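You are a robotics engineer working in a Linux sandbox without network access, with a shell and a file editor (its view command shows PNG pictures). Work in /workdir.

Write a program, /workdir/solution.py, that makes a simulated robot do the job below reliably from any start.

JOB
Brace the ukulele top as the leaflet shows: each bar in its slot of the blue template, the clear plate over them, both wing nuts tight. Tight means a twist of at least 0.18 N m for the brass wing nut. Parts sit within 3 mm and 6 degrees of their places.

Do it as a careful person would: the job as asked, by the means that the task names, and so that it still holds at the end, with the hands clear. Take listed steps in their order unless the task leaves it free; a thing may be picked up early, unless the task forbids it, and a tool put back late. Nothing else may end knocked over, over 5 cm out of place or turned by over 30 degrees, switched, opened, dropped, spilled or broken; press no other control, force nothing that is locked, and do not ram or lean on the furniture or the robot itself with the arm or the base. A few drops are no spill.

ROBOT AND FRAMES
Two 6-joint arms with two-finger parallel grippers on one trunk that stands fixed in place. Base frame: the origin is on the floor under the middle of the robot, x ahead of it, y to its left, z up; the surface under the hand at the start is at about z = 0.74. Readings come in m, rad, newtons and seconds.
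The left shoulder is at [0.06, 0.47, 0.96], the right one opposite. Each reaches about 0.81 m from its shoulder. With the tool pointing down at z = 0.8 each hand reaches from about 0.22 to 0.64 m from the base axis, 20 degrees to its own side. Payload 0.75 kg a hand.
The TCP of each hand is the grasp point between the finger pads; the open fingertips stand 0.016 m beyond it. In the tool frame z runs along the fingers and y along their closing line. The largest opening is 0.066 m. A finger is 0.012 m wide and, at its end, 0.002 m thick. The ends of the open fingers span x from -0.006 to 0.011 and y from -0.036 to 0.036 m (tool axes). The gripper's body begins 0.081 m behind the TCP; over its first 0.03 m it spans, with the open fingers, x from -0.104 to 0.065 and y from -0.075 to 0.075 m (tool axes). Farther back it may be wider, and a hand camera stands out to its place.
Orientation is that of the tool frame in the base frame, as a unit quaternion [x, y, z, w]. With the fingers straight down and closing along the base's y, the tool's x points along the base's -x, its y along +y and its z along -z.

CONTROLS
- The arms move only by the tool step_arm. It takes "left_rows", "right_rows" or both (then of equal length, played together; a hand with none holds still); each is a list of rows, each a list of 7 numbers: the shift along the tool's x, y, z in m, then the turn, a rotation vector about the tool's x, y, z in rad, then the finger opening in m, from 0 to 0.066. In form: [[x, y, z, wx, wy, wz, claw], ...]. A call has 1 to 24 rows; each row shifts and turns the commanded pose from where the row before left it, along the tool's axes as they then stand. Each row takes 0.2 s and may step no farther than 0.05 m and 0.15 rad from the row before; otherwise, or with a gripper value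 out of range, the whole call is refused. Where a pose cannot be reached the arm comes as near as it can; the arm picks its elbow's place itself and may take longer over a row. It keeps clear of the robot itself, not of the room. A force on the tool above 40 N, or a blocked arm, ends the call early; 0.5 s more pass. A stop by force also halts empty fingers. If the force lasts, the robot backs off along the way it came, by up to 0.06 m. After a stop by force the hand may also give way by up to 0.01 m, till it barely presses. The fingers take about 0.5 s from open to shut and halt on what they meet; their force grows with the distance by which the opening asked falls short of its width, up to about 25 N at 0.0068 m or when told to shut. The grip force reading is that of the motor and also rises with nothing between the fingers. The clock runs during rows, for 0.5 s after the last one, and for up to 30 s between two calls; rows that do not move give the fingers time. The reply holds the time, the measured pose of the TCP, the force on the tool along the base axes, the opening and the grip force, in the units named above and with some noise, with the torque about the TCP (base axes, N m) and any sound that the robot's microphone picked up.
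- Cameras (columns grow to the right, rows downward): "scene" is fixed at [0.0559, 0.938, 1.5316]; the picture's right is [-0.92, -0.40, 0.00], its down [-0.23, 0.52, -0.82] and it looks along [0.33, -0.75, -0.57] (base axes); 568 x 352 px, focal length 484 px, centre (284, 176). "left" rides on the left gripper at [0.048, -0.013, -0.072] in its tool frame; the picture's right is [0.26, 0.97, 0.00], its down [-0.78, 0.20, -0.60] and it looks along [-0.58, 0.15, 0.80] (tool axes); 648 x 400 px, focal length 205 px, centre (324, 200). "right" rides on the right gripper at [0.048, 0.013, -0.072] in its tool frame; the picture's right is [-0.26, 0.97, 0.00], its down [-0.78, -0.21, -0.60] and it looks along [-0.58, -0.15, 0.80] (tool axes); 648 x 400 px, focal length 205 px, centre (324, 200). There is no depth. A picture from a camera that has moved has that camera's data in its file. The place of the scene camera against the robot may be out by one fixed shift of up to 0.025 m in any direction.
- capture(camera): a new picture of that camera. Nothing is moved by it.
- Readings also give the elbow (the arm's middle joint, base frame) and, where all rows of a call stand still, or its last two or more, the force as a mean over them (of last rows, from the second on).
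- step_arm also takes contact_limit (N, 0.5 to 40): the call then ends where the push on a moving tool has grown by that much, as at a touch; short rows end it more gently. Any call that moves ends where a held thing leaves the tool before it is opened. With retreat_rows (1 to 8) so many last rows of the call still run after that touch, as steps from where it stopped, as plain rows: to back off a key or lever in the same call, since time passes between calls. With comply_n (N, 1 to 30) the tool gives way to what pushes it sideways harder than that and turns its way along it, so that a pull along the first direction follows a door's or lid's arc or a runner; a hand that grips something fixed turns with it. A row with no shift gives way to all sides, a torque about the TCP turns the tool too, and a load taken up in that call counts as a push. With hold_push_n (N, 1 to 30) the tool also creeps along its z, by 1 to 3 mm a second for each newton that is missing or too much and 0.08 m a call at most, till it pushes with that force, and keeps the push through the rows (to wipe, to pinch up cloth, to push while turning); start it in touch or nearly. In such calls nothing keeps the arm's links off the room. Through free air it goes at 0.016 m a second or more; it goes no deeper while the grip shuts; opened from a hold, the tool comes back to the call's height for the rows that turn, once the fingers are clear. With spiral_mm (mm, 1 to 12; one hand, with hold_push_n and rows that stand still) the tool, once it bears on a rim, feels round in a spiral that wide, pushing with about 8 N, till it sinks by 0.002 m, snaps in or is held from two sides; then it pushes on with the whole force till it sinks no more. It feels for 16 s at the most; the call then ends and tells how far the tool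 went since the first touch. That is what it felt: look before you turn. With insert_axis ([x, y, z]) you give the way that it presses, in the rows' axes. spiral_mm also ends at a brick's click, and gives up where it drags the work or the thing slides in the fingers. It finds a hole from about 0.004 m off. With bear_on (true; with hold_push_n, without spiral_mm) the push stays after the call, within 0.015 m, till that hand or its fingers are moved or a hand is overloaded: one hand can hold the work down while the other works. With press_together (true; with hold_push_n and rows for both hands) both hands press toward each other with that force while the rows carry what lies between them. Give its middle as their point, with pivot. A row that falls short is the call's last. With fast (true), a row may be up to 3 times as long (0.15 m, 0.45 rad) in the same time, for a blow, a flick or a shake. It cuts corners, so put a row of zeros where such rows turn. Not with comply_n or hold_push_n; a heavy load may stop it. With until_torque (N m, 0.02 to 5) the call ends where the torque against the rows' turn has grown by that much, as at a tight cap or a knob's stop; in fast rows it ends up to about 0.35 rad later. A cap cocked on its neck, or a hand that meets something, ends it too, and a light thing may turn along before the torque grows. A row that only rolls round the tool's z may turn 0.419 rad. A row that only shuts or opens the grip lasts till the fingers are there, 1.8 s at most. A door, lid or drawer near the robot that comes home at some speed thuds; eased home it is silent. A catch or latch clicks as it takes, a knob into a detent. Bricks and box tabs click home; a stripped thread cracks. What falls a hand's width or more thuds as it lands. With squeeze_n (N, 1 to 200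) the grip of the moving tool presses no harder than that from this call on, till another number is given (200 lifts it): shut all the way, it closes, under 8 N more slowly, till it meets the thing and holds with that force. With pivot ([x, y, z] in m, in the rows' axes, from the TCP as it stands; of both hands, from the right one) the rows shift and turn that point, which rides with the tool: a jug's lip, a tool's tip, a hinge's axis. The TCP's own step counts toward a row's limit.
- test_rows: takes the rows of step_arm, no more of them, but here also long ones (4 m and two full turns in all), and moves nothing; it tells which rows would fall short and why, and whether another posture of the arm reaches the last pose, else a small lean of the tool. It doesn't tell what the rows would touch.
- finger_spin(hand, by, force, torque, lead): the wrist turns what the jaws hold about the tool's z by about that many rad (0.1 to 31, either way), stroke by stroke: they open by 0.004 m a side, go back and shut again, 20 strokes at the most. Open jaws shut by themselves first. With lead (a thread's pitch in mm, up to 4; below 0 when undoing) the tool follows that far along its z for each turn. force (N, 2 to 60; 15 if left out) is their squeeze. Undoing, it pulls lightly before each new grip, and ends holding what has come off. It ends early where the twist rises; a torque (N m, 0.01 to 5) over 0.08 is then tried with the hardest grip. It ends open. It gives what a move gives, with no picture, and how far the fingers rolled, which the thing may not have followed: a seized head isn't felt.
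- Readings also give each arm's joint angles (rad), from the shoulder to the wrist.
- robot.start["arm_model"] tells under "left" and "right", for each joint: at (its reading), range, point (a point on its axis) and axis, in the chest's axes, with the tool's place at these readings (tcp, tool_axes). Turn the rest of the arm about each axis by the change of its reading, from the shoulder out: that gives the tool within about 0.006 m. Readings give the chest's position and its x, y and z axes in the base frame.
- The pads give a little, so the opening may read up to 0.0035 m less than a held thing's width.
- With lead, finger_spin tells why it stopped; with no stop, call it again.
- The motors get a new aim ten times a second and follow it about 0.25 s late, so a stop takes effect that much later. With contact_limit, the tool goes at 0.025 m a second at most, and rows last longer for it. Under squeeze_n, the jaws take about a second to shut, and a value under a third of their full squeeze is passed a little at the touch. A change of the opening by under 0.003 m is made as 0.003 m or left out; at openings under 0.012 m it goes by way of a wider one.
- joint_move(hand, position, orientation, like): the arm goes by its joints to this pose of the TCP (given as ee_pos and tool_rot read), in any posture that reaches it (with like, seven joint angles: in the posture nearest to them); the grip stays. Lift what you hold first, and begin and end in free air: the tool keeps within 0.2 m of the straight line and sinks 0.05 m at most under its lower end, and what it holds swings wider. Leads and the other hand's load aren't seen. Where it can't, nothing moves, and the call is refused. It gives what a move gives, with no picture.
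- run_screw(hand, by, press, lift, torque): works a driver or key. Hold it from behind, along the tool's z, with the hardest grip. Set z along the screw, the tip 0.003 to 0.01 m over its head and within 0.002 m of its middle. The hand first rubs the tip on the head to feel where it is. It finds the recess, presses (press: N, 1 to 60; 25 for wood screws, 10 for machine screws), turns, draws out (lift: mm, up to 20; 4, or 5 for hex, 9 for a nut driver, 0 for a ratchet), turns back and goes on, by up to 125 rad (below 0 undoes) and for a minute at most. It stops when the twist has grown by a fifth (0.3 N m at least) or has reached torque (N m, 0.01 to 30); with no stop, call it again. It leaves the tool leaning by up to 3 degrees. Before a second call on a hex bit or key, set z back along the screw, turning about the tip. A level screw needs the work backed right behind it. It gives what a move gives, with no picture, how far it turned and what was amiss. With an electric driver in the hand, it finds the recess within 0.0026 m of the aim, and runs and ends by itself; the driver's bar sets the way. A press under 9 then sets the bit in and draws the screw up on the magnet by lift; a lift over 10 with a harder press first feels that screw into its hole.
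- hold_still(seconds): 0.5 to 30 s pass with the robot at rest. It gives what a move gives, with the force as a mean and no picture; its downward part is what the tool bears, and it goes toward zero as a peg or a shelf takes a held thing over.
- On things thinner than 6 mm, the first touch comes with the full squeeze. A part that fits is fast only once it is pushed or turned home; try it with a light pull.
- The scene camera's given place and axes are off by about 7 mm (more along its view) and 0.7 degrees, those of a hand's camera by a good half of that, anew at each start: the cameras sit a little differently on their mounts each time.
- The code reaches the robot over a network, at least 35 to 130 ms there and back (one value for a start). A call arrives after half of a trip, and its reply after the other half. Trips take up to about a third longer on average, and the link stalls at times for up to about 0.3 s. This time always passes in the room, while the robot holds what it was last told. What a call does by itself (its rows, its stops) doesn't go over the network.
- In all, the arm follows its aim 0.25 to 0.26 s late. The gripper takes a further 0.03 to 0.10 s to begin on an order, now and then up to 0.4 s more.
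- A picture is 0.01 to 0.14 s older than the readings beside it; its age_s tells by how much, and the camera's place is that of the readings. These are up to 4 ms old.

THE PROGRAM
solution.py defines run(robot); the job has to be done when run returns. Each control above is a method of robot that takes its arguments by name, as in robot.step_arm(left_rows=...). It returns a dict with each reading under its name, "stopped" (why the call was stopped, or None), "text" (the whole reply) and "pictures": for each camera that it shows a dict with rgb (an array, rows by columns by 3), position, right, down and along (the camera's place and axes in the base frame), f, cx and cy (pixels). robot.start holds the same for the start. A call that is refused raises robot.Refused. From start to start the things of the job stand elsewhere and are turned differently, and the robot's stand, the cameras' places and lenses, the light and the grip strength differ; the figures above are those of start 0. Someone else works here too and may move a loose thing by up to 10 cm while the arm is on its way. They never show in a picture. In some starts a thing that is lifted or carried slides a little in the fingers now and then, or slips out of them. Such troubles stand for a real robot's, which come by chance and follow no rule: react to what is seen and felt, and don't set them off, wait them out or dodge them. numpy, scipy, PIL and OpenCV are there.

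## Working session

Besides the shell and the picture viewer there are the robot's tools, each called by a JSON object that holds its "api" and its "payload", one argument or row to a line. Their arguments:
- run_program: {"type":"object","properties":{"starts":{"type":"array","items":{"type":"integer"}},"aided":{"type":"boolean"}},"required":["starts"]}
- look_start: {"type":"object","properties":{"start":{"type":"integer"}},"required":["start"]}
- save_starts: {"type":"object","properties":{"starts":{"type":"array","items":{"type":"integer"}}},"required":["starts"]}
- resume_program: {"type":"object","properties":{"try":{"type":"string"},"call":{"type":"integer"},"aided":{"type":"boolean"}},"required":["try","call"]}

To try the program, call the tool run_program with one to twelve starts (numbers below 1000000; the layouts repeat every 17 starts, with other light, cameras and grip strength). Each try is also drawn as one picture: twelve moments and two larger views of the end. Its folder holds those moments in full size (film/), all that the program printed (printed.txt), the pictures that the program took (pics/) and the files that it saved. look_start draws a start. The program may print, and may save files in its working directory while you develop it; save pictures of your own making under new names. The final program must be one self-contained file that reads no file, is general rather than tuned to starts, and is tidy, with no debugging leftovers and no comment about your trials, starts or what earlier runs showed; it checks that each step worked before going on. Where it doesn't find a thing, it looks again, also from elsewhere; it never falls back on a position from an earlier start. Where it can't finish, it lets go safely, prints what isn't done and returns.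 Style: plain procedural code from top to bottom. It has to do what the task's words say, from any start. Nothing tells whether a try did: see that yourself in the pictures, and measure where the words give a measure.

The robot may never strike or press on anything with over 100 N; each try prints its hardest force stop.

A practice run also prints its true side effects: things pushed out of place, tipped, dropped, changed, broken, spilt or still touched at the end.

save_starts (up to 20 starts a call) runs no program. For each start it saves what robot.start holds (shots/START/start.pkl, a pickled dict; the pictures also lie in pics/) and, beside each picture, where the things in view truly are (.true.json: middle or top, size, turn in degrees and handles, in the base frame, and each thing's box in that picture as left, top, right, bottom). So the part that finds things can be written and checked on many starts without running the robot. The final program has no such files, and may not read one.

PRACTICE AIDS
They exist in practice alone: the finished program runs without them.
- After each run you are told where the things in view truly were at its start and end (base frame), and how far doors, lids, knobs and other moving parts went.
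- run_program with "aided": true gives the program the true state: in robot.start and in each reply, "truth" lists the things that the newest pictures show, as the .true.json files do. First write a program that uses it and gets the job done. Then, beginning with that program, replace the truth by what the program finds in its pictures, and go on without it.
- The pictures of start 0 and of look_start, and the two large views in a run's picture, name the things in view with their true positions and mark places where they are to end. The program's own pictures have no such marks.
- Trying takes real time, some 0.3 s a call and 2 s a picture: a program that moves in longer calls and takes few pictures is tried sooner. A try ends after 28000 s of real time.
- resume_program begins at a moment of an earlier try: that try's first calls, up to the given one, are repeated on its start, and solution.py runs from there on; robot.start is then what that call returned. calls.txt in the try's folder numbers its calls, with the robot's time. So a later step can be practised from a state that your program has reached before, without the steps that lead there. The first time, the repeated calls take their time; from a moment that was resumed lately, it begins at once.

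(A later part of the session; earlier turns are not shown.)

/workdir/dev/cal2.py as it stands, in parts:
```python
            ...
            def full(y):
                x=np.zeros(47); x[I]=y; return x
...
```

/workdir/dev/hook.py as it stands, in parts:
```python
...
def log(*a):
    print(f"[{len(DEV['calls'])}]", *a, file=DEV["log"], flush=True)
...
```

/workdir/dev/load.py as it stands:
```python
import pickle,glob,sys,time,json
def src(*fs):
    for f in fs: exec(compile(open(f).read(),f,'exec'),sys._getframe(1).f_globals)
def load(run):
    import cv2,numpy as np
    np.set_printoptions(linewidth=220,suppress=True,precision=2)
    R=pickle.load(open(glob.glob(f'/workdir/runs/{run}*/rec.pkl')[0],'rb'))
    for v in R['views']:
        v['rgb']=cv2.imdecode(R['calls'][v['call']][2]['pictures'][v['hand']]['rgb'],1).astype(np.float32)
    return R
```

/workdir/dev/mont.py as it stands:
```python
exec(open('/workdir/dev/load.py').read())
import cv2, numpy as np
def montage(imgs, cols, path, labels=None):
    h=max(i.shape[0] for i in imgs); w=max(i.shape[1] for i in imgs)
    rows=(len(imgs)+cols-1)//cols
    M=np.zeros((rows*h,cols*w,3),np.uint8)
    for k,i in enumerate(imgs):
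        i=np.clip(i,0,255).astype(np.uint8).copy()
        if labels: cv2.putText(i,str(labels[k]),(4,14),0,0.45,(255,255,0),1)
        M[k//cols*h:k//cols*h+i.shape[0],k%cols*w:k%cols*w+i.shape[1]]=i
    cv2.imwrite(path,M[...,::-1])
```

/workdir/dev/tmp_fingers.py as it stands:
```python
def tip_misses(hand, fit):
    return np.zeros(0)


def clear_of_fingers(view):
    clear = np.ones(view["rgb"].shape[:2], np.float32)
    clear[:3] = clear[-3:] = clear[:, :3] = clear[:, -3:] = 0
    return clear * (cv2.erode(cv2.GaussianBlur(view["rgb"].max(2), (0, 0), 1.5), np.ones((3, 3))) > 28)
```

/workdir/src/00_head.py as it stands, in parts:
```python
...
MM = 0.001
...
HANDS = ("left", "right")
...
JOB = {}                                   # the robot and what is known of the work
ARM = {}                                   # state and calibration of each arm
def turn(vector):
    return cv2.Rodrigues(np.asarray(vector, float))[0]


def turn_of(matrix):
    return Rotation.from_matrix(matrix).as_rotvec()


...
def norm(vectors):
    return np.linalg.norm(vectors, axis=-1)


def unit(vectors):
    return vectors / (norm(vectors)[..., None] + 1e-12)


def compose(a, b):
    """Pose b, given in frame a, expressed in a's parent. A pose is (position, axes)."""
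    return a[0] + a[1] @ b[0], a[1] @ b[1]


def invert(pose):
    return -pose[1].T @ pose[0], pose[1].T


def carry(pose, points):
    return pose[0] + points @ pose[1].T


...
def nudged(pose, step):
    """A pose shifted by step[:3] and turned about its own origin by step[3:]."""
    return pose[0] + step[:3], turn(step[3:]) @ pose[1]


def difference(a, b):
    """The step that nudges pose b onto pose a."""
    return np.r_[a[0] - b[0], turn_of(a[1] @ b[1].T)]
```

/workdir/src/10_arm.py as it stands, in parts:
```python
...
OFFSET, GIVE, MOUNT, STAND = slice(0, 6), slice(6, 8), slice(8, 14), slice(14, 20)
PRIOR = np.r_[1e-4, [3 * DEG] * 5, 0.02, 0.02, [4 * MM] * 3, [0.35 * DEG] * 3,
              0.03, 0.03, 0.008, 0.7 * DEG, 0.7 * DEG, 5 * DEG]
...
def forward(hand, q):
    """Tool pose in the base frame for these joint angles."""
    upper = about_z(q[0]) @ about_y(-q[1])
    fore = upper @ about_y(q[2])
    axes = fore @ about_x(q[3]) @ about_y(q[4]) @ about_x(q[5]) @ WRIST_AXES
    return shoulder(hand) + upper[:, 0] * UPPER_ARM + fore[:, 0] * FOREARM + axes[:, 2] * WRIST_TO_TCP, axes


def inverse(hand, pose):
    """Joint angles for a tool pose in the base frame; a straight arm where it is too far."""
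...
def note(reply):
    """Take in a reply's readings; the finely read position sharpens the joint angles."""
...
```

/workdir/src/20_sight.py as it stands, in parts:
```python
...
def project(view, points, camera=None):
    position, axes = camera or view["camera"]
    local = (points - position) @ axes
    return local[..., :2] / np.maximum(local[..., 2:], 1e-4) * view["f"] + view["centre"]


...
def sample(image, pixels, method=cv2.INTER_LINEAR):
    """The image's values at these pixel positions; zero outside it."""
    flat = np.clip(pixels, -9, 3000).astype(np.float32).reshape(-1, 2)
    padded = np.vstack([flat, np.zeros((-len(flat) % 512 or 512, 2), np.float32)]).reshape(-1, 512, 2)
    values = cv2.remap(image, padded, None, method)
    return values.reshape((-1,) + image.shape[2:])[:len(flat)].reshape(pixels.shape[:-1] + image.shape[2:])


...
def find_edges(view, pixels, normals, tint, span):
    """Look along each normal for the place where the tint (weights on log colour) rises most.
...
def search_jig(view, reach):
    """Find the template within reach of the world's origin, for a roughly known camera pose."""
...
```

View /workdir/v/a.png

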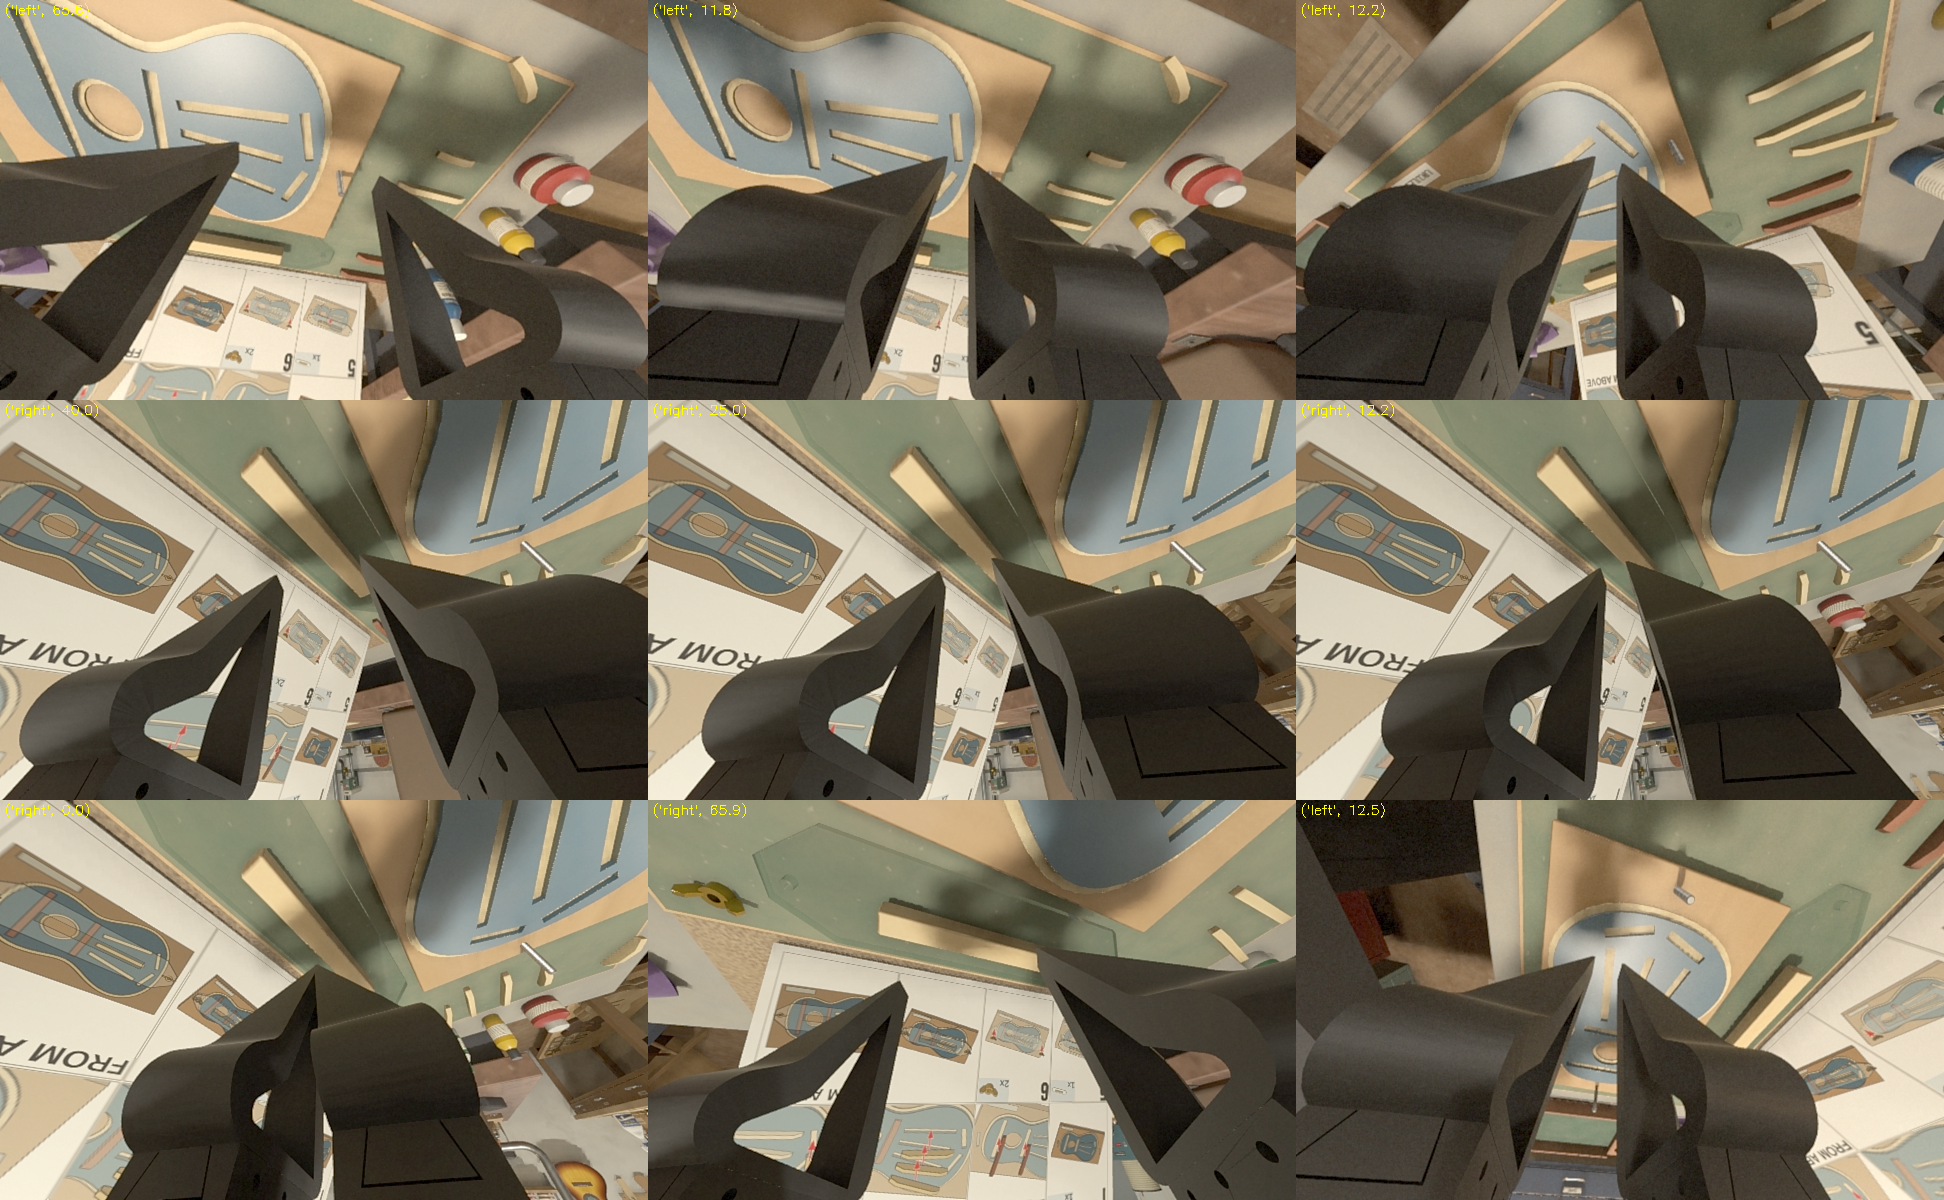

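```bash
cd /workdir && python3 -c "
exec(open('dev/mont.py').read())
src('src/00_head.py','src/10_arm.py')
R=load('009_start5')
print(R['calls'][5][2]['text'][:1500])
print(R['start']['truth'][:30] if 'truth' in R['start'] else None)
" | cut -c1-3500; cat dev/layouts.py
```

```text
clock: 9.0
left_ee_pos: [0.3992, 0.1389, 0.8778]
left_tool_rot: [-0.002, 1.0, -0.005, 0.003]
left_ft_force: [-0.1, 1.2, 2.5]
left_torque: [-0.15, -0.08, 0.01]
left_finger_gap: 0.0661
left_gripper_force: 0.1
left_joint angles: [0.771, 0.497, 0.0, 1.477, 0.005, 1.155, 0.773]
left_elbow: [0.1999, 0.3337, 1.1951]
right_ee_pos: [0.2827, -0.0563, 1.0474]
right_tool_rot: [-0.001, 1.0, -0.008, -0.003]
right_ft_force: [1.8, 3.0, 1.1]
right_torque: [-0.08, 0.07, 0.03]
right_finger_gap: 0.0661
right_gripper_force: 0.0
right_joint angles: [1.077, 0.415, 0.0, 1.035, -0.002, 1.709, 1.075]
right_elbow: [0.143, -0.316, 1.2111]
left joints allow a turn about the tool's z of: [3.84, -2.269]
chest position: [0.0001, -0.0, 0.9601]
chest axes: [[1.0, 0.0, 0.0], [0.0, 1.0, 0.0], [0.0, 0.0, 1.0]]
[{'name': 'long cross bar', 'centre': [0.618, 0.223, 0.753], 'size': [0.108, 0.009, 0.013], 'yaw': -90.0, 'tilt': 0, 'foot_top_z': [0.747, 0.76]}, {'name': 'short cross bar', 'centre': [0.436, 0.214, 0.753], 'size': [0.084, 0.009, 0.013], 'yaw': 86.0, 'tilt': 0, 'foot_top_z': [0.747, 0.76]}, {'name': 'long brace', 'centre': [0.547, 0.219, 0.753], 'size': [0.088, 0.007, 0.013], 'yaw': 28.0, 'tilt': 0, 'foot_top_z': [0.747, 0.76]}, {'name': 'long brace', 'centre': [0.483, 0.223, 0.753], 'size': [0.088, 0.007, 0.013], 'yaw': -90.0, 'tilt': 0, 'foot_top_z': [0.747, 0.76]}, {'name': 'long brace', 'centre': [0.392, 0.241, 0.753], 'size': [0.088, 0.007, 0.013], 'yaw': 109.0, 'tilt': 0, 'foot_top_z': [0.747, 0.76]}, {'name': 'short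 brace', 'centre': [0.308, 0.294, 0.751], 'size': [0.042, 0.007, 0.013], 'yaw': 75.0, 'tilt': 13, 'foot_top_z': [0.74, 0.762]}, {'name': 'short brace', 'centre': [0.288, -0.021, 0.746], 'size': [0.042, 0.007, 0.013], 'yaw': -83.0, 'tilt': 0, 'foot_top_z': [0.74, 0.753]}, {'name': 'clear clamping plate', 'centre': [0.588, -0.015, 0.76], 'size': [0.32, 0.084, 0.026], 'yaw': -90.0, 'tilt': 0, 'foot_top_z': [0.747, 0.773]}, {'name': 'brass wing nut', 'centre': [0.343, -0.213, 0.755], 'size': [0.034, 0.015, 0.017], 'yaw': -33.0, 'tilt': 0, 'foot_top_z': [0.747, 0.764]}, {'name': 'brass wing nut', 'centre': [0.47, -0.277, 0.746], 'size': [0.034, 0.015, 0.017], 'yaw': -179.0, 'tilt': 125, 'foot_top_z': [0.735, 0.757]}, {'name': 'bracing jig', 'centre': [0.413, -0.015, 0.777], 'size': [0.324, 0.2, 0.06], 'yaw': -90.0, 'tilt': 0, 'foot_top_z': [0.747, 0.807]}, {'name': 'fret wax bottle', 'centre': [0.383, 0.325, 0.766], 'size': [0.046, 0.046, 0.052], 'yaw': -90.0, 'tilt': 0, 'foot_top_z': [0.74, 0.792]}, {'name': 'green job board', 'centre': [0.473, 0.015, 0.743], 'size': [0.54, 0.34, 0.007], 'yaw': -90.0, 'tilt': 0, 'foot_top_z': [0.74, 0.747]}, {'name': 'fretboard oil bottle', 'centre': [0.458, 0.325, 0.78], 'size': [0.028, 0.028, 0.08], 'yaw': -90.0, 'tilt': 0, 'foot_top_z': [0.74, 0.82]}, {'name': 'string cleaner bottle', 'centre': [0.528, 0.325, 0.782], 'size': [0.022, 0.022, 0.085], 'yaw': -90.0, 'tilt': 0, 'foot_top_z': [0.74, 0.825]}, {'name': 'guitar polish bottle', 'centre': [0.603, 0.325, 0.79], 'size': [0.038, 0.038, 0.1], 'yaw': -90.0, 'tilt': 0, 'foot_top_z': [0.74, 0.84]}]
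import json,pickle
import sys
for s in map(int,sys.argv[1:]):
    seen={}
    for c in ['scene','left','right']:
        for t in json.load(open(f'shots/{s}/pics/000_{c}.true.json'))['things']:
            if 'size' not in t:
                continue
            seen[(t['name'],tuple(t['centre']))]=t
    st=pickle.load(open(f'shots/{s}/start.pkl','rb'))
    jig=[t for t in seen.values() if t['name']=='bracing jig'][0]
    j=jig['centre']
    print('---',s,'jig',j,jig['yaw'],'L',st['left_ee_pos'],'R',st['right_ee_pos'],st['pictures']['scene']['position'])
    o=[]
    for k,t in seen.items():
        if not any(w in k[0] for w in('bar','brace','nut','plate')): continue
        n={'long cross bar':'LC','short cross bar':'SC','long brace':'LB','short brace':'SB','clear clamping plate':'P','brass wing nut':'N'}[k[0]]
        c=t['centre']
        o.append(f"{n}({(c[0]-j[0])*1000:.0f},{(c[1]-j[1])*1000:.0f},z{c[2]*1000-740:.0f},y{t['yaw']:.0f}"+(f",T{t['tilt']}" if t['tilt'] else '')+')')
    print('   ',' '.join(o))
```

```bash
cd /workdir && cat > dev/stiff.py <<'EOF'
exec(open('dev/mont.py').read())
src('src/00_head.py','src/10_arm.py')
def jac6(h,q):
    p=forward(h,q); return np.array([difference(forward(h,q+s),p) for s in np.eye(6)*1e-6]).T/1e-6
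for run in ('008','009_start0','009_start5'):
  R=load(run)
  for h in HANDS:
    for hh in HANDS: ARM[hh]={}
    note(R['start']); cmd=forward(h,ARM[h]['q']); D=[];T=[]
    for n,k,o in R['calls']:
        if n!='step_arm': continue
        note(o)
        if h+'_rows' not in k: continue
        if o['stopped'] or 'out of reach' in o['text']: break
        for r in k[h+'_rows']: cmd=cmd[0]+cmd[1]@r[:3],cmd[1]@turn(r[3:6])
        q=ARM[h]['q']; D.append(inverse(h,cmd)-q); T.append(jac6(h,q).T@np.r_[ARM[h]['force'],ARM[h]['torque']])
    if len(D)<10: continue
    D=np.array(D);T=np.array(T)
    print(run,h,len(D))
    print('  K',np.array([np.polyfit(D[:,j],T[:,j],1)[0] for j in range(6)]),'corr',np.array([np.corrcoef(D[:,j],T[:,j])[0,1] for j in range(6)]))
    print('  D',np.percentile(D,5,0)*1000,np.percentile(D,95,0)*1000)
    print('  T',np.percentile(T,5,0),np.percentile(T,95,0))
EOF
python3 dev/stiff.py
```

```text
008 left 57
  K [-28.65  -4.44 -51.08 -12.31  32.01   0.39] corr [-0.2  -0.07 -0.36 -0.35  0.16  0.08]
  D [ -5.5   -2.19  -8.81 -12.14 -15.55  -3.34] [ 3.67 33.72 23.84  0.78  1.98 13.41]
  T [-0.64 -2.02 -3.37 -0.18 -2.63 -0.03] [0.62 0.89 2.94 0.26 1.99 0.05]
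008 right 43
  K [  5.47 -28.87 -21.67  -4.39 -16.61   0.05] corr [ 0.05 -0.43 -0.14 -0.11 -0.11  0.01]
  D [ -4.38 -10.65 -14.97 -14.57 -14.34  -6.46] [ 9.31 20.91 23.09  2.1  12.07 14.91]
  T [-0.5  -1.65 -2.21 -0.42 -1.61 -0.06] [0.83 1.02 2.99 0.28 2.51 0.05]
009_start0 left 62
  K [-41.53 -70.38 -60.13   1.98  -9.51  -4.07] corr [-0.36 -0.64 -0.47  0.06 -0.08 -0.44]
  D [ -5.79 -10.04  -8.74  -5.05 -13.62  -4.28] [ 2.84 14.34 18.58  6.    4.03  6.4 ]
  T [-0.47 -1.36 -1.63 -0.19 -0.91 -0.05] [0.44 1.65 1.95 0.15 0.94 0.05]
009_start5 left 62
  K [ -6.28 -56.97 -27.13   3.32 -22.68  -2.55] corr [-0.07 -0.61 -0.18  0.09 -0.22 -0.41]
  D [ -6.38 -10.02  -5.58   2.02 -14.12  -8.5 ] [ 3.88 14.26 12.57 10.31  3.7   5.05]
  T [-0.47 -0.7  -1.88 -0.21 -1.19 -0.05] [0.43 1.42 1.43 0.17 0.82 0.03]
```

```bash
cd /workdir && python3 -c "
exec(open('dev/mont.py').read())
R=load('008')
V=R['views']
S=[V[i] for i in (50,52,53,54,27,29)]
montage([cv2.resize(255*(v['rgb'][130:230,220:420]/255)**0.5,None,fx=4,fy=4,interpolation=cv2.INTER_CUBIC) for v in S],2,'v/a.png',[(v['hand'],round(v['gap']*1000,1)) for v in S])
print([ (v['f'],v['centre']) for v in S])
"
```

```text
[(204.7, array([323.5, 199.5])), (204.7, array([323.5, 199.5])), (204.7, array([323.5, 199.5])), (204.7, array([323.5, 199.5])), (204.7, array([323.5, 199.5])), (204.7, array([323.5, 199.5]))]
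```

View /workdir/v/a.png

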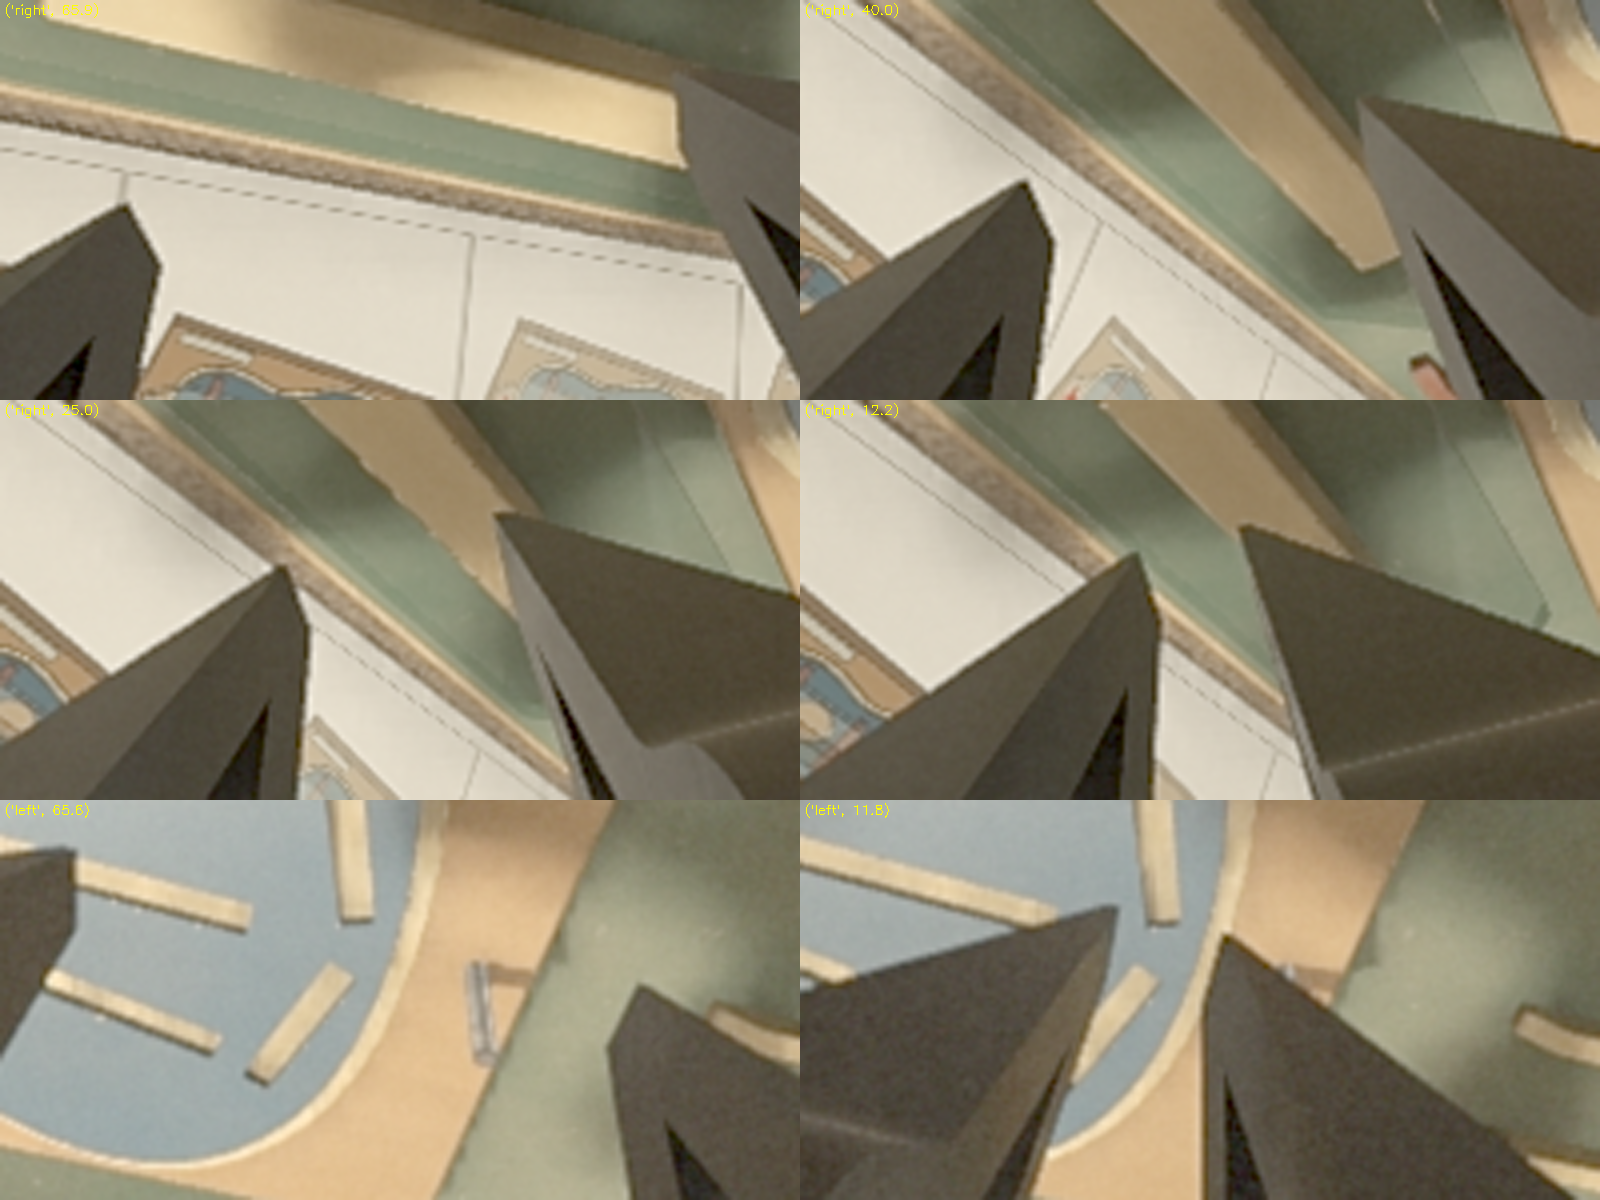

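```bash
cd /workdir && python3 dev/layouts.py $(seq 0 16) | sed -e 's/ L \[.*//' | paste - - | sed -e 's/--- //; s/, 0.777\] -90.0/]/' | cut -c1-330
```

```text
0 jig [0.413, -0.065]	    LC(205,238,z13,y-90) SC(160,238,z13,y-90) LB(107,268,z13,y81) LB(70,238,z13,y-90) LB(25,238,z13,y-90) SB(-20,238,z13,y-90) SB(-97,247,z13,y59) P(175,0,z20,y-90) N(-72,-206,z15,y-61) N(199,-193,z15,y76)
1 jig [0.463, -0.015]	    LC(205,238,z13,y-90) SC(160,238,z13,y-90) LB(115,238,z13,y-90) LB(70,238,z13,y-90) LB(4,214,z13,y180) SB(-28,273,z13,y9) SB(-102,298,z13,y-136,T14) P(175,0,z20,y-90) N(124,-263,z6,y-24,T125) N(-74,-233,z15,y15)
2 jig [0.463, 0.085]	    LC(-9,244,z13,y-89) SC(167,219,z13,y83) LB(92,276,z13,y-179) LB(106,312,z3,y-4,T90) LB(25,238,z13,y-90) SB(-98,291,z13,y-54) SB(-60,257,z13,y85) P(175,0,z20,y-90) N(177,-219,z15,y95) N(-51,-215,z15,y-48)
3 jig [0.313, 0.135]	    LC(164,256,z13,y-118) SC(-108,314,z11,y-95,T10) LB(115,238,z13,y-90) LB(70,238,z13,y-90) LB(25,238,z13,y-90) SB(-91,188,z13,y179) SB(-5,236,z13,y89) P(175,0,z20,y-90) N(153,-195,z15,y-11) N(0,-220,z15,y-93)
4 jig [0.413, -0.115]	    LC(205,238,z13,y-90) SC(251,290,z4,y76,T90) LB(109,265,z13,y101) LB(70,238,z13,y-90) LB(-103,294,z13,y110) SB(-20,238,z13,y-90) SB(-61,228,z13,y-100) P(175,0,z20,y-90) N(-51,-194,z15,y21) N(65,-224,z15,y27)
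5 jig [0.413, -0.015]	    LC(205,238,z13,y-90) SC(23,229,z13,y86) LB(134,234,z13,y28) LB(70,238,z13,y-90) LB(-21,256,z13,y109) SB(-105,309,z11,y75,T13) SB(-125,-6,z6,y-83) P(175,0,z20,y-90) N(-70,-198,z15,y-33) N(57,-262,z6,y-179,T125)
6 jig [0.313, 0.035]	    LC(205,238,z13,y-90) SC(160,238,z13,y-90) LB(143,305,z7,y180,T125) LB(70,238,z13,y-90) LB(-18,282,z13,y173) SB(129,198,z13,y-86) P(175,0,z20,y-90) N(-14,-261,z6,y-176,T125) N(-67,-223,z15,y54)
7 jig [0.413, -0.015]	    LC(205,238,z13,y-90) SC(-4,238,z13,y162) LB(115,238,z13,y-90) LB(61,249,z13,y88) LB(-132,252,z6,y105,T180) SB(-34,185,z13,y11) SB(-2,278,z13,y-173) P(175,0,z20,y-90) N(169,-232,z15,y-74)
8 jig [0.363, -0.065]	    LC(205,238,z13,y-90) SC(160,238,z13,y-90) LB(131,223,z13,y87) LB(79,253,z13,y79) LB(25,238,z13,y-90) SB(-79,288,z13,y-163) SB(-20,240,z13,y162) P(175,0,z20,y-90) N(11,-210,z15,y-136) N(-91,-250,z10,y68,T17)
9 jig [0.463, 0.085]	    LC(205,238,z13,y-90) SC(160,238,z13,y-90) LB(115,238,z13,y-90) LB(70,238,z13,y-90) LB(8,254,z13,y89) SB(-121,282,z10,y52,T14) SB(-124,198,z6,y-92) P(175,0,z20,y-90) N(176,-259,z6,y180,T125) N(-32,-229,z15,y136)
10 jig [0.313, 0.135]	    LC(205,238,z13,y-90) SC(160,238,z13,y-90) LB(115,238,z13,y-90) LB(-8,237,z13,y-103) LB(25,238,z13,y-90) P(175,0,z20,y-90) N(-58,-233,z15,y-114) N(129,-229,z15,y91)
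11 jig [0.463, -0.015]	    LC(202,307,z4,y-179,T90) SC(160,238,z13,y-90) LB(115,238,z13,y-90) LB(70,238,z13,y-90) LB(32,261,z13,y96) SB(-27,229,z13,y-139) SB(-106,298,z13,y-160,T14) P(175,0,z20,y-90) N(31,-217,z15,y-160) N(131,-228,z15,y-155)
12 jig [0.363, 0.085]	    LC(205,238,z13,y-90) SC(160,238,z13,y-90) LB(125,220,z13,y76) LB(70,238,z13,y-90) LB(-75,232,z13,y75) SB(4,236,z13,y-168) SB(48,255,z13,y-92) P(175,0,z20,y-90) N(153,-238,z15,y-4,T14) N(45,-215,z15,y28)
13 jig [0.363, -0.015]	    LC(205,238,z13,y-90) SC(94,247,z13,y86) LB(254,328,z6,y-67) LB(53,221,z13,y92) LB(25,238,z13,y-90) SB(-42,280,z13,y121) P(175,0,z20,y-90) N(-28,-260,z6,y0,T125) N(-90,-252,z7,y-1,T90)
14 jig [0.413, 0.085]	    LC(205,238,z13,y-90) SC(160,238,z13,y-90) LB(115,238,z13,y-90) LB(70,238,z13,y-90) LB(25,238,z13,y-90) SB(-20,279,z13,y166) SB(-116,279,z11,y-161,T14) P(175,0,z20,y-90) N(201,-255,z7,y-174,T90) N(-77,-235,z15,y-21)
15 jig [0.413, -0.015]	    LC(205,238,z13,y-90) SC(160,238,z13,y-90) LB(115,238,z13,y-90) LB(70,238,z13,y-90) LB(25,238,z13,y-90) SB(-20,238,z13,y-90) SB(-90,315,z10,y-76,T10) P(175,0,z20,y-90) N(-87,-220,z15,y-76) N(-1,-218,z15,y-131)
16 jig [0.463, 0.085]	    LC(205,238,z13,y-90) SC(160,238,z13,y-90) LB(115,238,z13,y-90) LB(93,261,z13,y-92) LB(25,238,z13,y-90) SB(-74,281,z13,y134) SB(-112,240,z12,y166,T17) P(175,0,z20,y-90) N(139,-254,z7,y-176,T90) N(-79,-234,z15,y-73)
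```

```bash
cd /workdir && cat > dev/tri.py <<'EOF'
exec(open('dev/mont.py').read())
src('src/00_head.py','src/10_arm.py','src/20_sight.py')
R=load('008'); V=R['views']
def tri(obs):
    # obs: (view index, finger sign, pixel) -> point in finger frame (x, t, z)
    def res(p):
        return np.concatenate([project(V[i],np.array([p[0],s*(V[i]['gap']/2+p[1]),p[2]]),V[i]['mount'])-np.array(px) for i,s,px in obs])
    r=least_squares(res,[0,0,0]); return r.x*1000, np.abs(r.fun).max()
Z=lambda k,x,y:((x-800*(k%2))/4+220-0.375,(y-400*(k//2))/4+130-0.375)
print('front',tri([(50,-1,Z(0,129,203)),(52,-1,Z(1,1027,181)),(53,-1,Z(2,286,565)),(54,-1,Z(3,1139,552)),(53,1,Z(2,497,513)),(52,1,Z(1,1360,98)),(54,1,Z(3,1241,526))]))
print('front L',tri([(27,-1,Z(4,75,848)),(27,1,Z(4,640,984)),(29,-1,Z(5,1118,906)),(29,1,Z(5,1224,936))]))
print('back',tri([(50,-1,Z(0,161,266)),(52,-1,Z(1,1054,243)),(53,-1,Z(2,309,628)),(54,-1,Z(3,1162,620)),(50,1,Z(0,679,148))]))
print('back L',tri([(27,-1,Z(4,74,928)),(27,1,Z(4,608,1046)),(29,1,Z(5,1204,1015))]))
# hole apex, hole corner
print('hole apex',tri([(50,-1,Z(0,95,337)),(52,-1,Z(1,1001,316)),(53,-1,Z(2,268,700)),(54,-1,Z(3,1127,688)),(50,1,Z(0,747,197)),(52,1,Z(1,1413,228))]))
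print('hole corner',tri([(52,-1,(241,386)),(53,-1,(914-648,384)),(54,-1,(1585-1296,382)),(52,1,(447,366))]))
print('bulge root inner',tri([(52,-1,(136,370)),(53,-1,(815-648,365)),(54,-1,(1503-1296,357)),(55,-1,(240,350))]))
print('bulge root outer',tri([(52,-1,(30,365)),(53,-1,(716-648,361)),(54,-1,(1392-1296,357)),(55,-1,(134,352))]))
print('bulge root outer +',tri([(53,1,(1258-648,300)),(54,1,(1835-1296,308)),(55,1,(477,314))]))
print('bulge root inner +',tri([(52,1,(497,313)),(53,1,(1083-648,318)),(54,1,(1686-1296,323)),(55,1,(337,328))]))
print('bulge extreme outer',tri([(52,-1,(20,338)),(53,-1,(702-648,330)),(54,-1,(1382-1296,322)),(55,-1,(122,315))]))
print('crease outer',tri([(52,-1,(85,260)),(53,-1,(770-648,252)),(54,-1,(1440-1296,246)),(55,-1,(180,238))]))
EOF
python3 dev/tri.py; python3 - <<'EOF'
import json,glob
seen={}
for s in (0,5):
  for c in ['scene','left','right']:
    for t in json.load(open(f'/workdir/shots/{s}/pics/000_{c}.true.json'))['things']:
        if not any(w in t['name'] for w in('bar','brace','nut','plate','bottle')): seen[(s,t['name'])]={k:v for k,v in t.items() if k!='box'}
for k,t in seen.items(): print(k[0],t)
EOF
```

```text
front (array([ 7.43,  0.74, 16.49]), np.float64(1.408402259733009))
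front L (array([ 8.45,  0.58, 13.87]), np.float64(1.0540845976569813))
back (array([-1.18,  0.18, 14.26]), np.float64(1.071300038124832))
back L (array([-1.93,  0.71, 14.06]), np.float64(2.090133274260495))
hole apex (array([ 1.14,  2.65, -2.46]), np.float64(1.359718955597998))
hole corner (array([-17.51,   7.3 , -57.67]), np.float64(2.0250503492719645))
bulge root inner (array([ 16.36,   7.93, -61.87]), np.float64(4.69361322333441))
bulge root outer (array([ 22.34,  22.1 , -62.19]), np.float64(3.2052550122516266))
bulge root outer + (array([ 22.84,  24.7 , -62.76]), np.float64(0.9945512693511773))
bulge root inner + (array([ 19.08,   8.68, -61.08]), np.float64(4.792481189013927))
bulge extreme outer (array([ 27.06,  22.08, -59.42]), np.float64(3.96191122758205))
crease outer (array([ 31.01,  16.28, -48.98]), np.float64(4.47337165721359))
0 {'name': 'bracing jig', 'centre': [0.413, -0.065, 0.777], 'size': [0.324, 0.2, 0.06], 'yaw': -90.0, 'tilt': 0, 'foot_top_z': [0.747, 0.807]}
0 {'name': 'green job board', 'centre': [0.473, -0.035, 0.743], 'size': [0.54, 0.34, 0.007], 'yaw': -90.0, 'tilt': 0, 'foot_top_z': [0.74, 0.747]}
5 {'name': 'bracing jig', 'centre': [0.413, -0.015, 0.777], 'size': [0.324, 0.2, 0.06], 'yaw': -90.0, 'tilt': 0, 'foot_top_z': [0.747, 0.807]}
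5 {'name': 'green job board', 'centre': [0.473, 0.015, 0.743], 'size': [0.54, 0.34, 0.007], 'yaw': -90.0, 'tilt': 0, 'foot_top_z': [0.74, 0.747]}
```

```bash
cd /workdir && cat > src/25_shape.py <<'EOF'
def outline(view, parts, pose, spacing):
    """Points along the silhouette of a body of convex parts, about spacing pixels apart.
    Returns them with their pixels and their outward normals in the picture."""
    hulls = []
    for part in parts:
        corners = carry(pose, part)
        pixels = project(view, corners)
        order = cv2.convexHull(pixels.astype(np.float32), returnPoints=False)[:, 0]
        sides = np.roll(pixels[order], -1, 0) - pixels[order]
        hulls.append((corners[order], pixels[order], norm(sides), unit(sides[:, ::-1] * [1, -1])))
    found = []
    for number, (corners, _, lengths, normals) in enumerate(hulls):
        ends = np.cumsum(np.minimum(lengths, 400))
        steps = np.arange(spacing / 2, ends[-1], spacing)
        side = np.searchsorted(ends, steps)
        back = (ends[side] - steps) / np.minimum(lengths[side], 400)
        points = np.roll(corners, -1, 0)[side] * (1 - back[:, None]) + corners[side] * back[:, None]
        pixels, free = project(view, points), np.ones(len(side), bool)
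        for other, (_, starts, _, walls) in enumerate(hulls):
            if other != number:
                free &= (pixels @ walls.T - (starts * walls).sum(1)).max(1) > 0.5
        found.append(np.c_[points, pixels, normals[side]][free])
    found = np.vstack(found)
    return found[:, :3], found[:, 3:5], found[:, 5:]
EOF
cat > dev/fing.py <<'EOF'
exec(open('dev/mont.py').read())
src('src/00_head.py','src/10_arm.py','src/20_sight.py','src/25_shape.py')
R=load('008'); V=R['views']
def wedge(p,gap,s):
    xa,xb,t0,t1,xf,xk,ti,to,zb=p
    P=np.array([[xa,t0,16],[xa,t1,16],[xb,t0,zb],[xb,t1,zb],[xf,ti,-20],[xf,to,-20],[xk,ti,-20],[xk,to,-20]])*MM
    P[:,1]=s*(P[:,1]+gap/2); return P
sets=[]
for h,ids in (('left',(27,29,31,33,35,37,20,22)),('right',(50,52,53,54,45,47))):
    sets.append(dict(hand=h,nom=R['arm'][h]['mount'],m=R['arm'][h]['fit'][MOUNT].copy(),views=[V[i] for i in ids]))
for s in sorted(map(int,[d.split('/')[1] for d in glob.glob('shots/*')])):
    st=pickle.load(open(f'shots/{s}/start.pkl','rb'))
    for h in HANDS:
        p=st['pictures'][h]
        v=dict(rgb=np.asarray(p['rgb'],np.float32),f=p['f'],centre=np.array([p['cx'],p['cy']])-.5,gap=st[h+'_finger_gap'],hand=h)
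        ax=Rotation.from_matrix(np.array([p['right'],p['down'],p['along']]).T).as_matrix()
        nom=compose(invert((np.array(st[h+'_ee_pos']),Rotation.from_quat(st[h+'_tool_rot']).as_matrix())),(np.array(p['position']),ax))
        sets.append(dict(hand=h,nom=nom,m=np.zeros(6),views=[v],s=s))
I=(np.zeros(3),np.eye(3))
p=np.array([8,-1.5,0,1.5,15,-10,3.5,9,16.])
def pts(v,p,cam):
    v['camera']=cam; v['clear']=np.ones(v['rgb'].shape[:2],np.float32)
    o=[outline(v,[wedge(p,v['gap'],s)],I,2) for s in(-1,1)]
    o=[np.vstack(a) for a in zip(*o)]; k=o[0][:,2]>-0.012
    return [a[k] for a in o]
def search(S):
    v=S['views'][0]; L=cv2.GaussianBlur(np.log(v['rgb'].sum(2)+40),(0,0),1.2); G=np.dstack([cv2.Sobel(L,-1,1,0),cv2.Sobel(L,-1,0,1)])/8
    G/=norm(G)[...,None]+0.08
    P,px,n=pts(v,p,S['nom']); g=np.arange(-10,10.1,1)*MM; sh=np.stack(np.meshgrid(g,g,g),-1).reshape(-1,3)
    sc=(sample(G,project(v,P[None]-sh[:,None]))*n).sum(2).mean(1); S['m'][:3]=sh[sc.argmax()]; S['sc']=sc.max()
for S in sets[2:]: search(S)
for it in range(6):
    data=[]
    for S in sets:
        cam=nudged(S['nom'],S['m']); d=[]
        for v in S['views']:
            P,px,n=pts(v,p,cam); f,st=find_edges(v,px,n,np.full((len(px),3),1/3),3 if it<3 else 2)
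            k=st>0.08; d.append((v,f[k],n[k]))
        data.append(d)
    def res1(p,S,m,d):
        out=[m/PRIOR[MOUNT]*0.6]
        cam=nudged(S['nom'],m)
        for v,f,n in d:
            dist=[]
            for s in(-1,1):
                px=project(v,wedge(p,v['gap'],s),cam); h=px[cv2.convexHull(px.astype(np.float32),returnPoints=False)[:,0]]
                w=unit((np.roll(h,-1,0)-h)[:,::-1]*[1,-1]); dist.append((f@w.T-(h*w).sum(1)).max(1))
            r=np.min(dist,0)/0.3; out.append(np.sign(r)*np.sqrt(np.log1p(r*r))*(0.4 if len(d)==1 else 0.6))
        return np.concatenate(out)
    # joint GN
    n=len(p)+6*len(sets)
    for gn in range(3):
        H=np.eye(n)*1e-9; g=np.zeros(n); H[:len(p),:len(p)]+=np.eye(len(p))/25
        for k,(S,d) in enumerate(zip(sets,data)):
            r=res1(p,S,S['m'],d); J=[(res1(p+e,S,S['m'],d)-r)/1e-3 for e in np.eye(len(p))*1e-3]+[(res1(p,S,S['m']+e,d)-r)/1e-6 for e in np.eye(6)*1e-6]
            J=np.array(J).T; ix=np.r_[0:len(p),len(p)+6*k:len(p)+6*k+6]; H[np.ix_(ix,ix)]+=J.T@J; g[ix]+=J.T@r; S['rms']=np.sqrt(np.mean(r[6:]**2))
        st=-np.linalg.solve(H,g); p=p+st[:len(p)]
        for k,S in enumerate(sets): S['m']=S['m']+st[len(p)+6*k:][:6]
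    print(it,p,np.sqrt(np.diag(np.linalg.inv(H)))[:len(p)])
for S in sets[:2]: print(S['hand'],S['m']*1000,R['arm'][S['hand']]['fit'][MOUNT]*1000,S['rms'])
for h in HANDS:
    M=np.array([S['m'] for S in sets[2:] if S['hand']==h])*1000; print(h,M.mean(0),M.std(0),np.abs(M).max(0)); 
    print(np.array([S['nom'][0] for S in sets[2:] if S['hand']==h]).std(0)*1000,[round(S['views'][0]['f']) for S in sets[2:] if S['hand']==h])
print([ (S['s'],S['hand'][0],round(S['sc'],2),round(S['rms'],2)) for S in sets[2:]][:16])
pickle.dump([(S.get('s'),S['hand'],nudged(S['nom'],S['m'])) for S in sets],open('dev/mounts.pkl','wb'))
EOF
time python3 dev/fing.py
```

```text
0 [  8.96  -0.7    0.03   1.61  16.12 -13.62   3.24  16.57  15.87] [0.83 0.83 0.03 0.11 0.87 0.86 0.11 0.87 0.18]
1 [ 11.26   1.43   0.01   1.58  18.63 -11.18   3.44  17.33  15.9 ] [0.75 0.75 0.03 0.09 0.74 0.75 0.06 0.24 0.13]
2 [ 12.54   2.7    0.     1.61  19.79 -10.14   3.47  17.35  16.02] [0.8  0.8  0.03 0.08 0.79 0.8  0.06 0.22 0.13]
3 [12.97  3.13  0.01  1.63 20.29 -9.56  3.43 17.29 16.03] [0.79 0.79 0.03 0.08 0.78 0.79 0.06 0.22 0.12]
4 [13.24  3.37  0.01  1.6  20.54 -9.31  3.43 17.31 16.05] [0.7  0.7  0.03 0.08 0.69 0.7  0.06 0.22 0.12]
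5 [13.55  3.69  0.01  1.59 20.85 -9.01  3.44 17.29 16.03] [0.64 0.64 0.03 0.08 0.64 0.64 0.06 0.22 0.12]
left [7.   7.2  1.42 3.06 0.44 6.58] [ 2.29  6.48 -1.56  2.29  0.77 -0.37] 0.31819399706972884
right [ 7.22 -0.01  0.95 -7.08 10.67 -5.61] [ 2.58  0.73 -1.43 -5.7   9.49 -0.51] 0.4365397315617946
left [ 5.1  -0.41 -2.77  0.07  0.2  -0.95] [4.43 3.57 4.8  3.15 2.65 5.64] [12.16  9.12 11.49  6.92  4.75 15.84]
[0.78 0.3  0.66] [205, 205, 205, 205, 205, 205, 205, 205, 205, 205, 205, 205, 205, 205, 205, 205, 205, 205, 205, 205, 205, 205, 205, 205, 205, 205, 205]
right [ 5.4   0.08 -0.76  1.48 -0.11  1.12] [4.11 3.84 4.39 3.54 3.4  6.79] [13.85 13.15  9.27  8.97  9.79 28.7 ]
[1.11 0.84 0.39] [205, 205, 205, 205, 205, 205, 205, 205, 205, 205, 205, 205, 205, 205, 205, 205, 205, 205, 205, 205, 205, 205, 205, 205, 205, 205, 205]
[(0, 'l', np.float64(0.54), np.float64(0.14)), (0, 'r', np.float64(0.58), np.float64(0.17)), (1, 'l', np.float64(0.5), np.float64(0.29)), (1, 'r', np.float64(0.57), np.float64(0.2)), (2, 'l', np.float64(0.4), np.float64(0.59)), (2, 'r', np.float64(0.53), np.float64(0.21)), (3, 'l', np.float64(0.47), np.float64(0.18)), (3, 'r', np.float64(0.49), np.float64(0.35)), (4, 'l', np.float64(0.48), np.float64(0.18)), (4, 'r', np.float64(0.53), np.float64(0.18)), (5, 'l', np.float64(0.51), np.float64(0.24)), (5, 'r', np.float64(0.5), np.float64(0.64)), (6, 'l', np.float64(0.44), np.float64(0.4)), (6, 'r', np.float64(0.58), np.float64(0.16)), (7, 'l', np.float64(0.56), np.float64(0.53)), (7, 'r', np.float64(0.54), np.float64(0.25))]
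real	1m12.091s
user	0m31.411s
sys	0m41.781s
```

```bash
cd /workdir && cat > dev/fix8.py <<'EOF'
exec(open('dev/mont.py').read())
src('src/00_head.py','src/10_arm.py','src/20_sight.py','src/25_shape.py','dev/tmp_fingers.py')
R=load('008'); V=R['views']; JOB['filled']=[]
for h in HANDS:
    D=[]
    for i,v in enumerate(V):
        if v['hand']!=h or not v['tag'] or v['tag']=='hand': continue
        v['clear']=clear_of_fingers(v); v['camera']=v['pred']
        a,s,_=search_jig(v,0.03); v['ok']=a>90
        d=compose(v['camera'],invert(v['pred']))
        if v['ok']: D.append(np.r_[d[0],turn_of(d[1])]); print(i,v['tag'],a,round(s,2),D[-1]*1000)
    m=np.median(D,0)
    for v in V:
        if v['hand']==h and v['tag'] and not v.get('ok'): v['camera']=compose((m[:3],turn(m[3:])),v['pred'])
    for v in V:
        if v['tag']=='hand' and h=='left': v['tools']['left']=compose((m[:3],turn(m[3:])),v['tools']['left'])
pickle.dump([{k:(x.astype(np.uint8) if k=='rgb' else x) for k,x in v.items() if k!='clear'} for v in V],open('dev/v8.pkl','wb'))
EOF
export OMP_NUM_THREADS=1 OPENBLAS_NUM_THREADS=1; time python3 dev/fix8.py; rm dev/ba.pkl
python3 -c "
exec(open('dev/mont.py').read())
V=pickle.load(open('dev/v8.pkl','rb'))
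def crop(i,x,y,w=100,h=66,z=5): return cv2.resize(255*(V[i]['rgb'][y-h//2:y+h//2,x-w//2:x+w//2]/255)**0.65,None,fx=z,fy=z,interpolation=cv2.INTER_CUBIC)
montage([crop(39,312,137),crop(40,312,134),crop(41,310,120),crop(42,310,118),crop(43,308,126),crop(47,195,148),crop(48,175,62,120,80,4),crop(50,60,98),crop(46,250,180),crop(41,62,252),crop(48,292,108),crop(50,140,82)],4,'v/a.png')
"
```

```text
18 sb 250 0.52 [-22.14  32.06  -1.16  -0.16   2.36  30.11]
19 sb 192 0.45 [-21.6   31.18  -1.3    1.86   3.38  31.97]
22 lb 222 0.48 [-21.92  32.09  -1.07  -0.     1.64  27.98]
25 stud 147 0.39 [-21.43  30.51  -1.15  -0.34   0.68  26.79]
26 stud 281 0.6 [-21.6   30.5   -0.52  -0.33   0.12  29.93]
27 own 278 0.64 [-21.59  30.46  -0.96   1.06  -4.31  29.46]
29 own 266 0.69 [-21.6   30.05  -0.82  -0.32  -2.87  30.89]
31 own 310 0.7 [-21.34  30.12  -1.19  -0.08  -5.83  30.69]
33 own 159 0.52 [-21.15  29.    -0.99 -18.3   -1.53  30.41]
35 own 383 0.8 [-21.43  30.1   -0.52  -0.46  -0.85  31.8 ]
37 own 226 0.59 [-21.82  30.06  -0.72  -1.14  -0.37  31.07]
41 nut 268 0.68 [-22.16  27.09  -0.82  -0.44   1.94  27.37]
42 nut 212 0.49 [-21.65  27.53  -0.64  -2.09   1.27  25.25]
43 nut 123 0.56 [-22.23  27.2   -1.69  -2.7   -3.46  25.48]
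44 nut 143 0.61 [-22.63  27.54  -0.36   3.04  -1.66  27.52]
51 handle 115 0.7 [-19.53  28.46  -0.94   2.71  -1.55  27.07]
52 own 120 0.74 [-19.49  28.71  -1.28   0.92  -0.46  29.18]
53 own 122 0.74 [-19.32  28.4   -1.35   0.53  -1.79  29.  ]
54 own 123 0.75 [-19.27  28.9   -1.16   2.51  -0.23  27.15]
55 own 124 0.72 [-19.41  28.76  -1.3    0.71   0.04  28.7 ]
real	0m42.882s
user	0m36.787s
sys	0m5.958s
```

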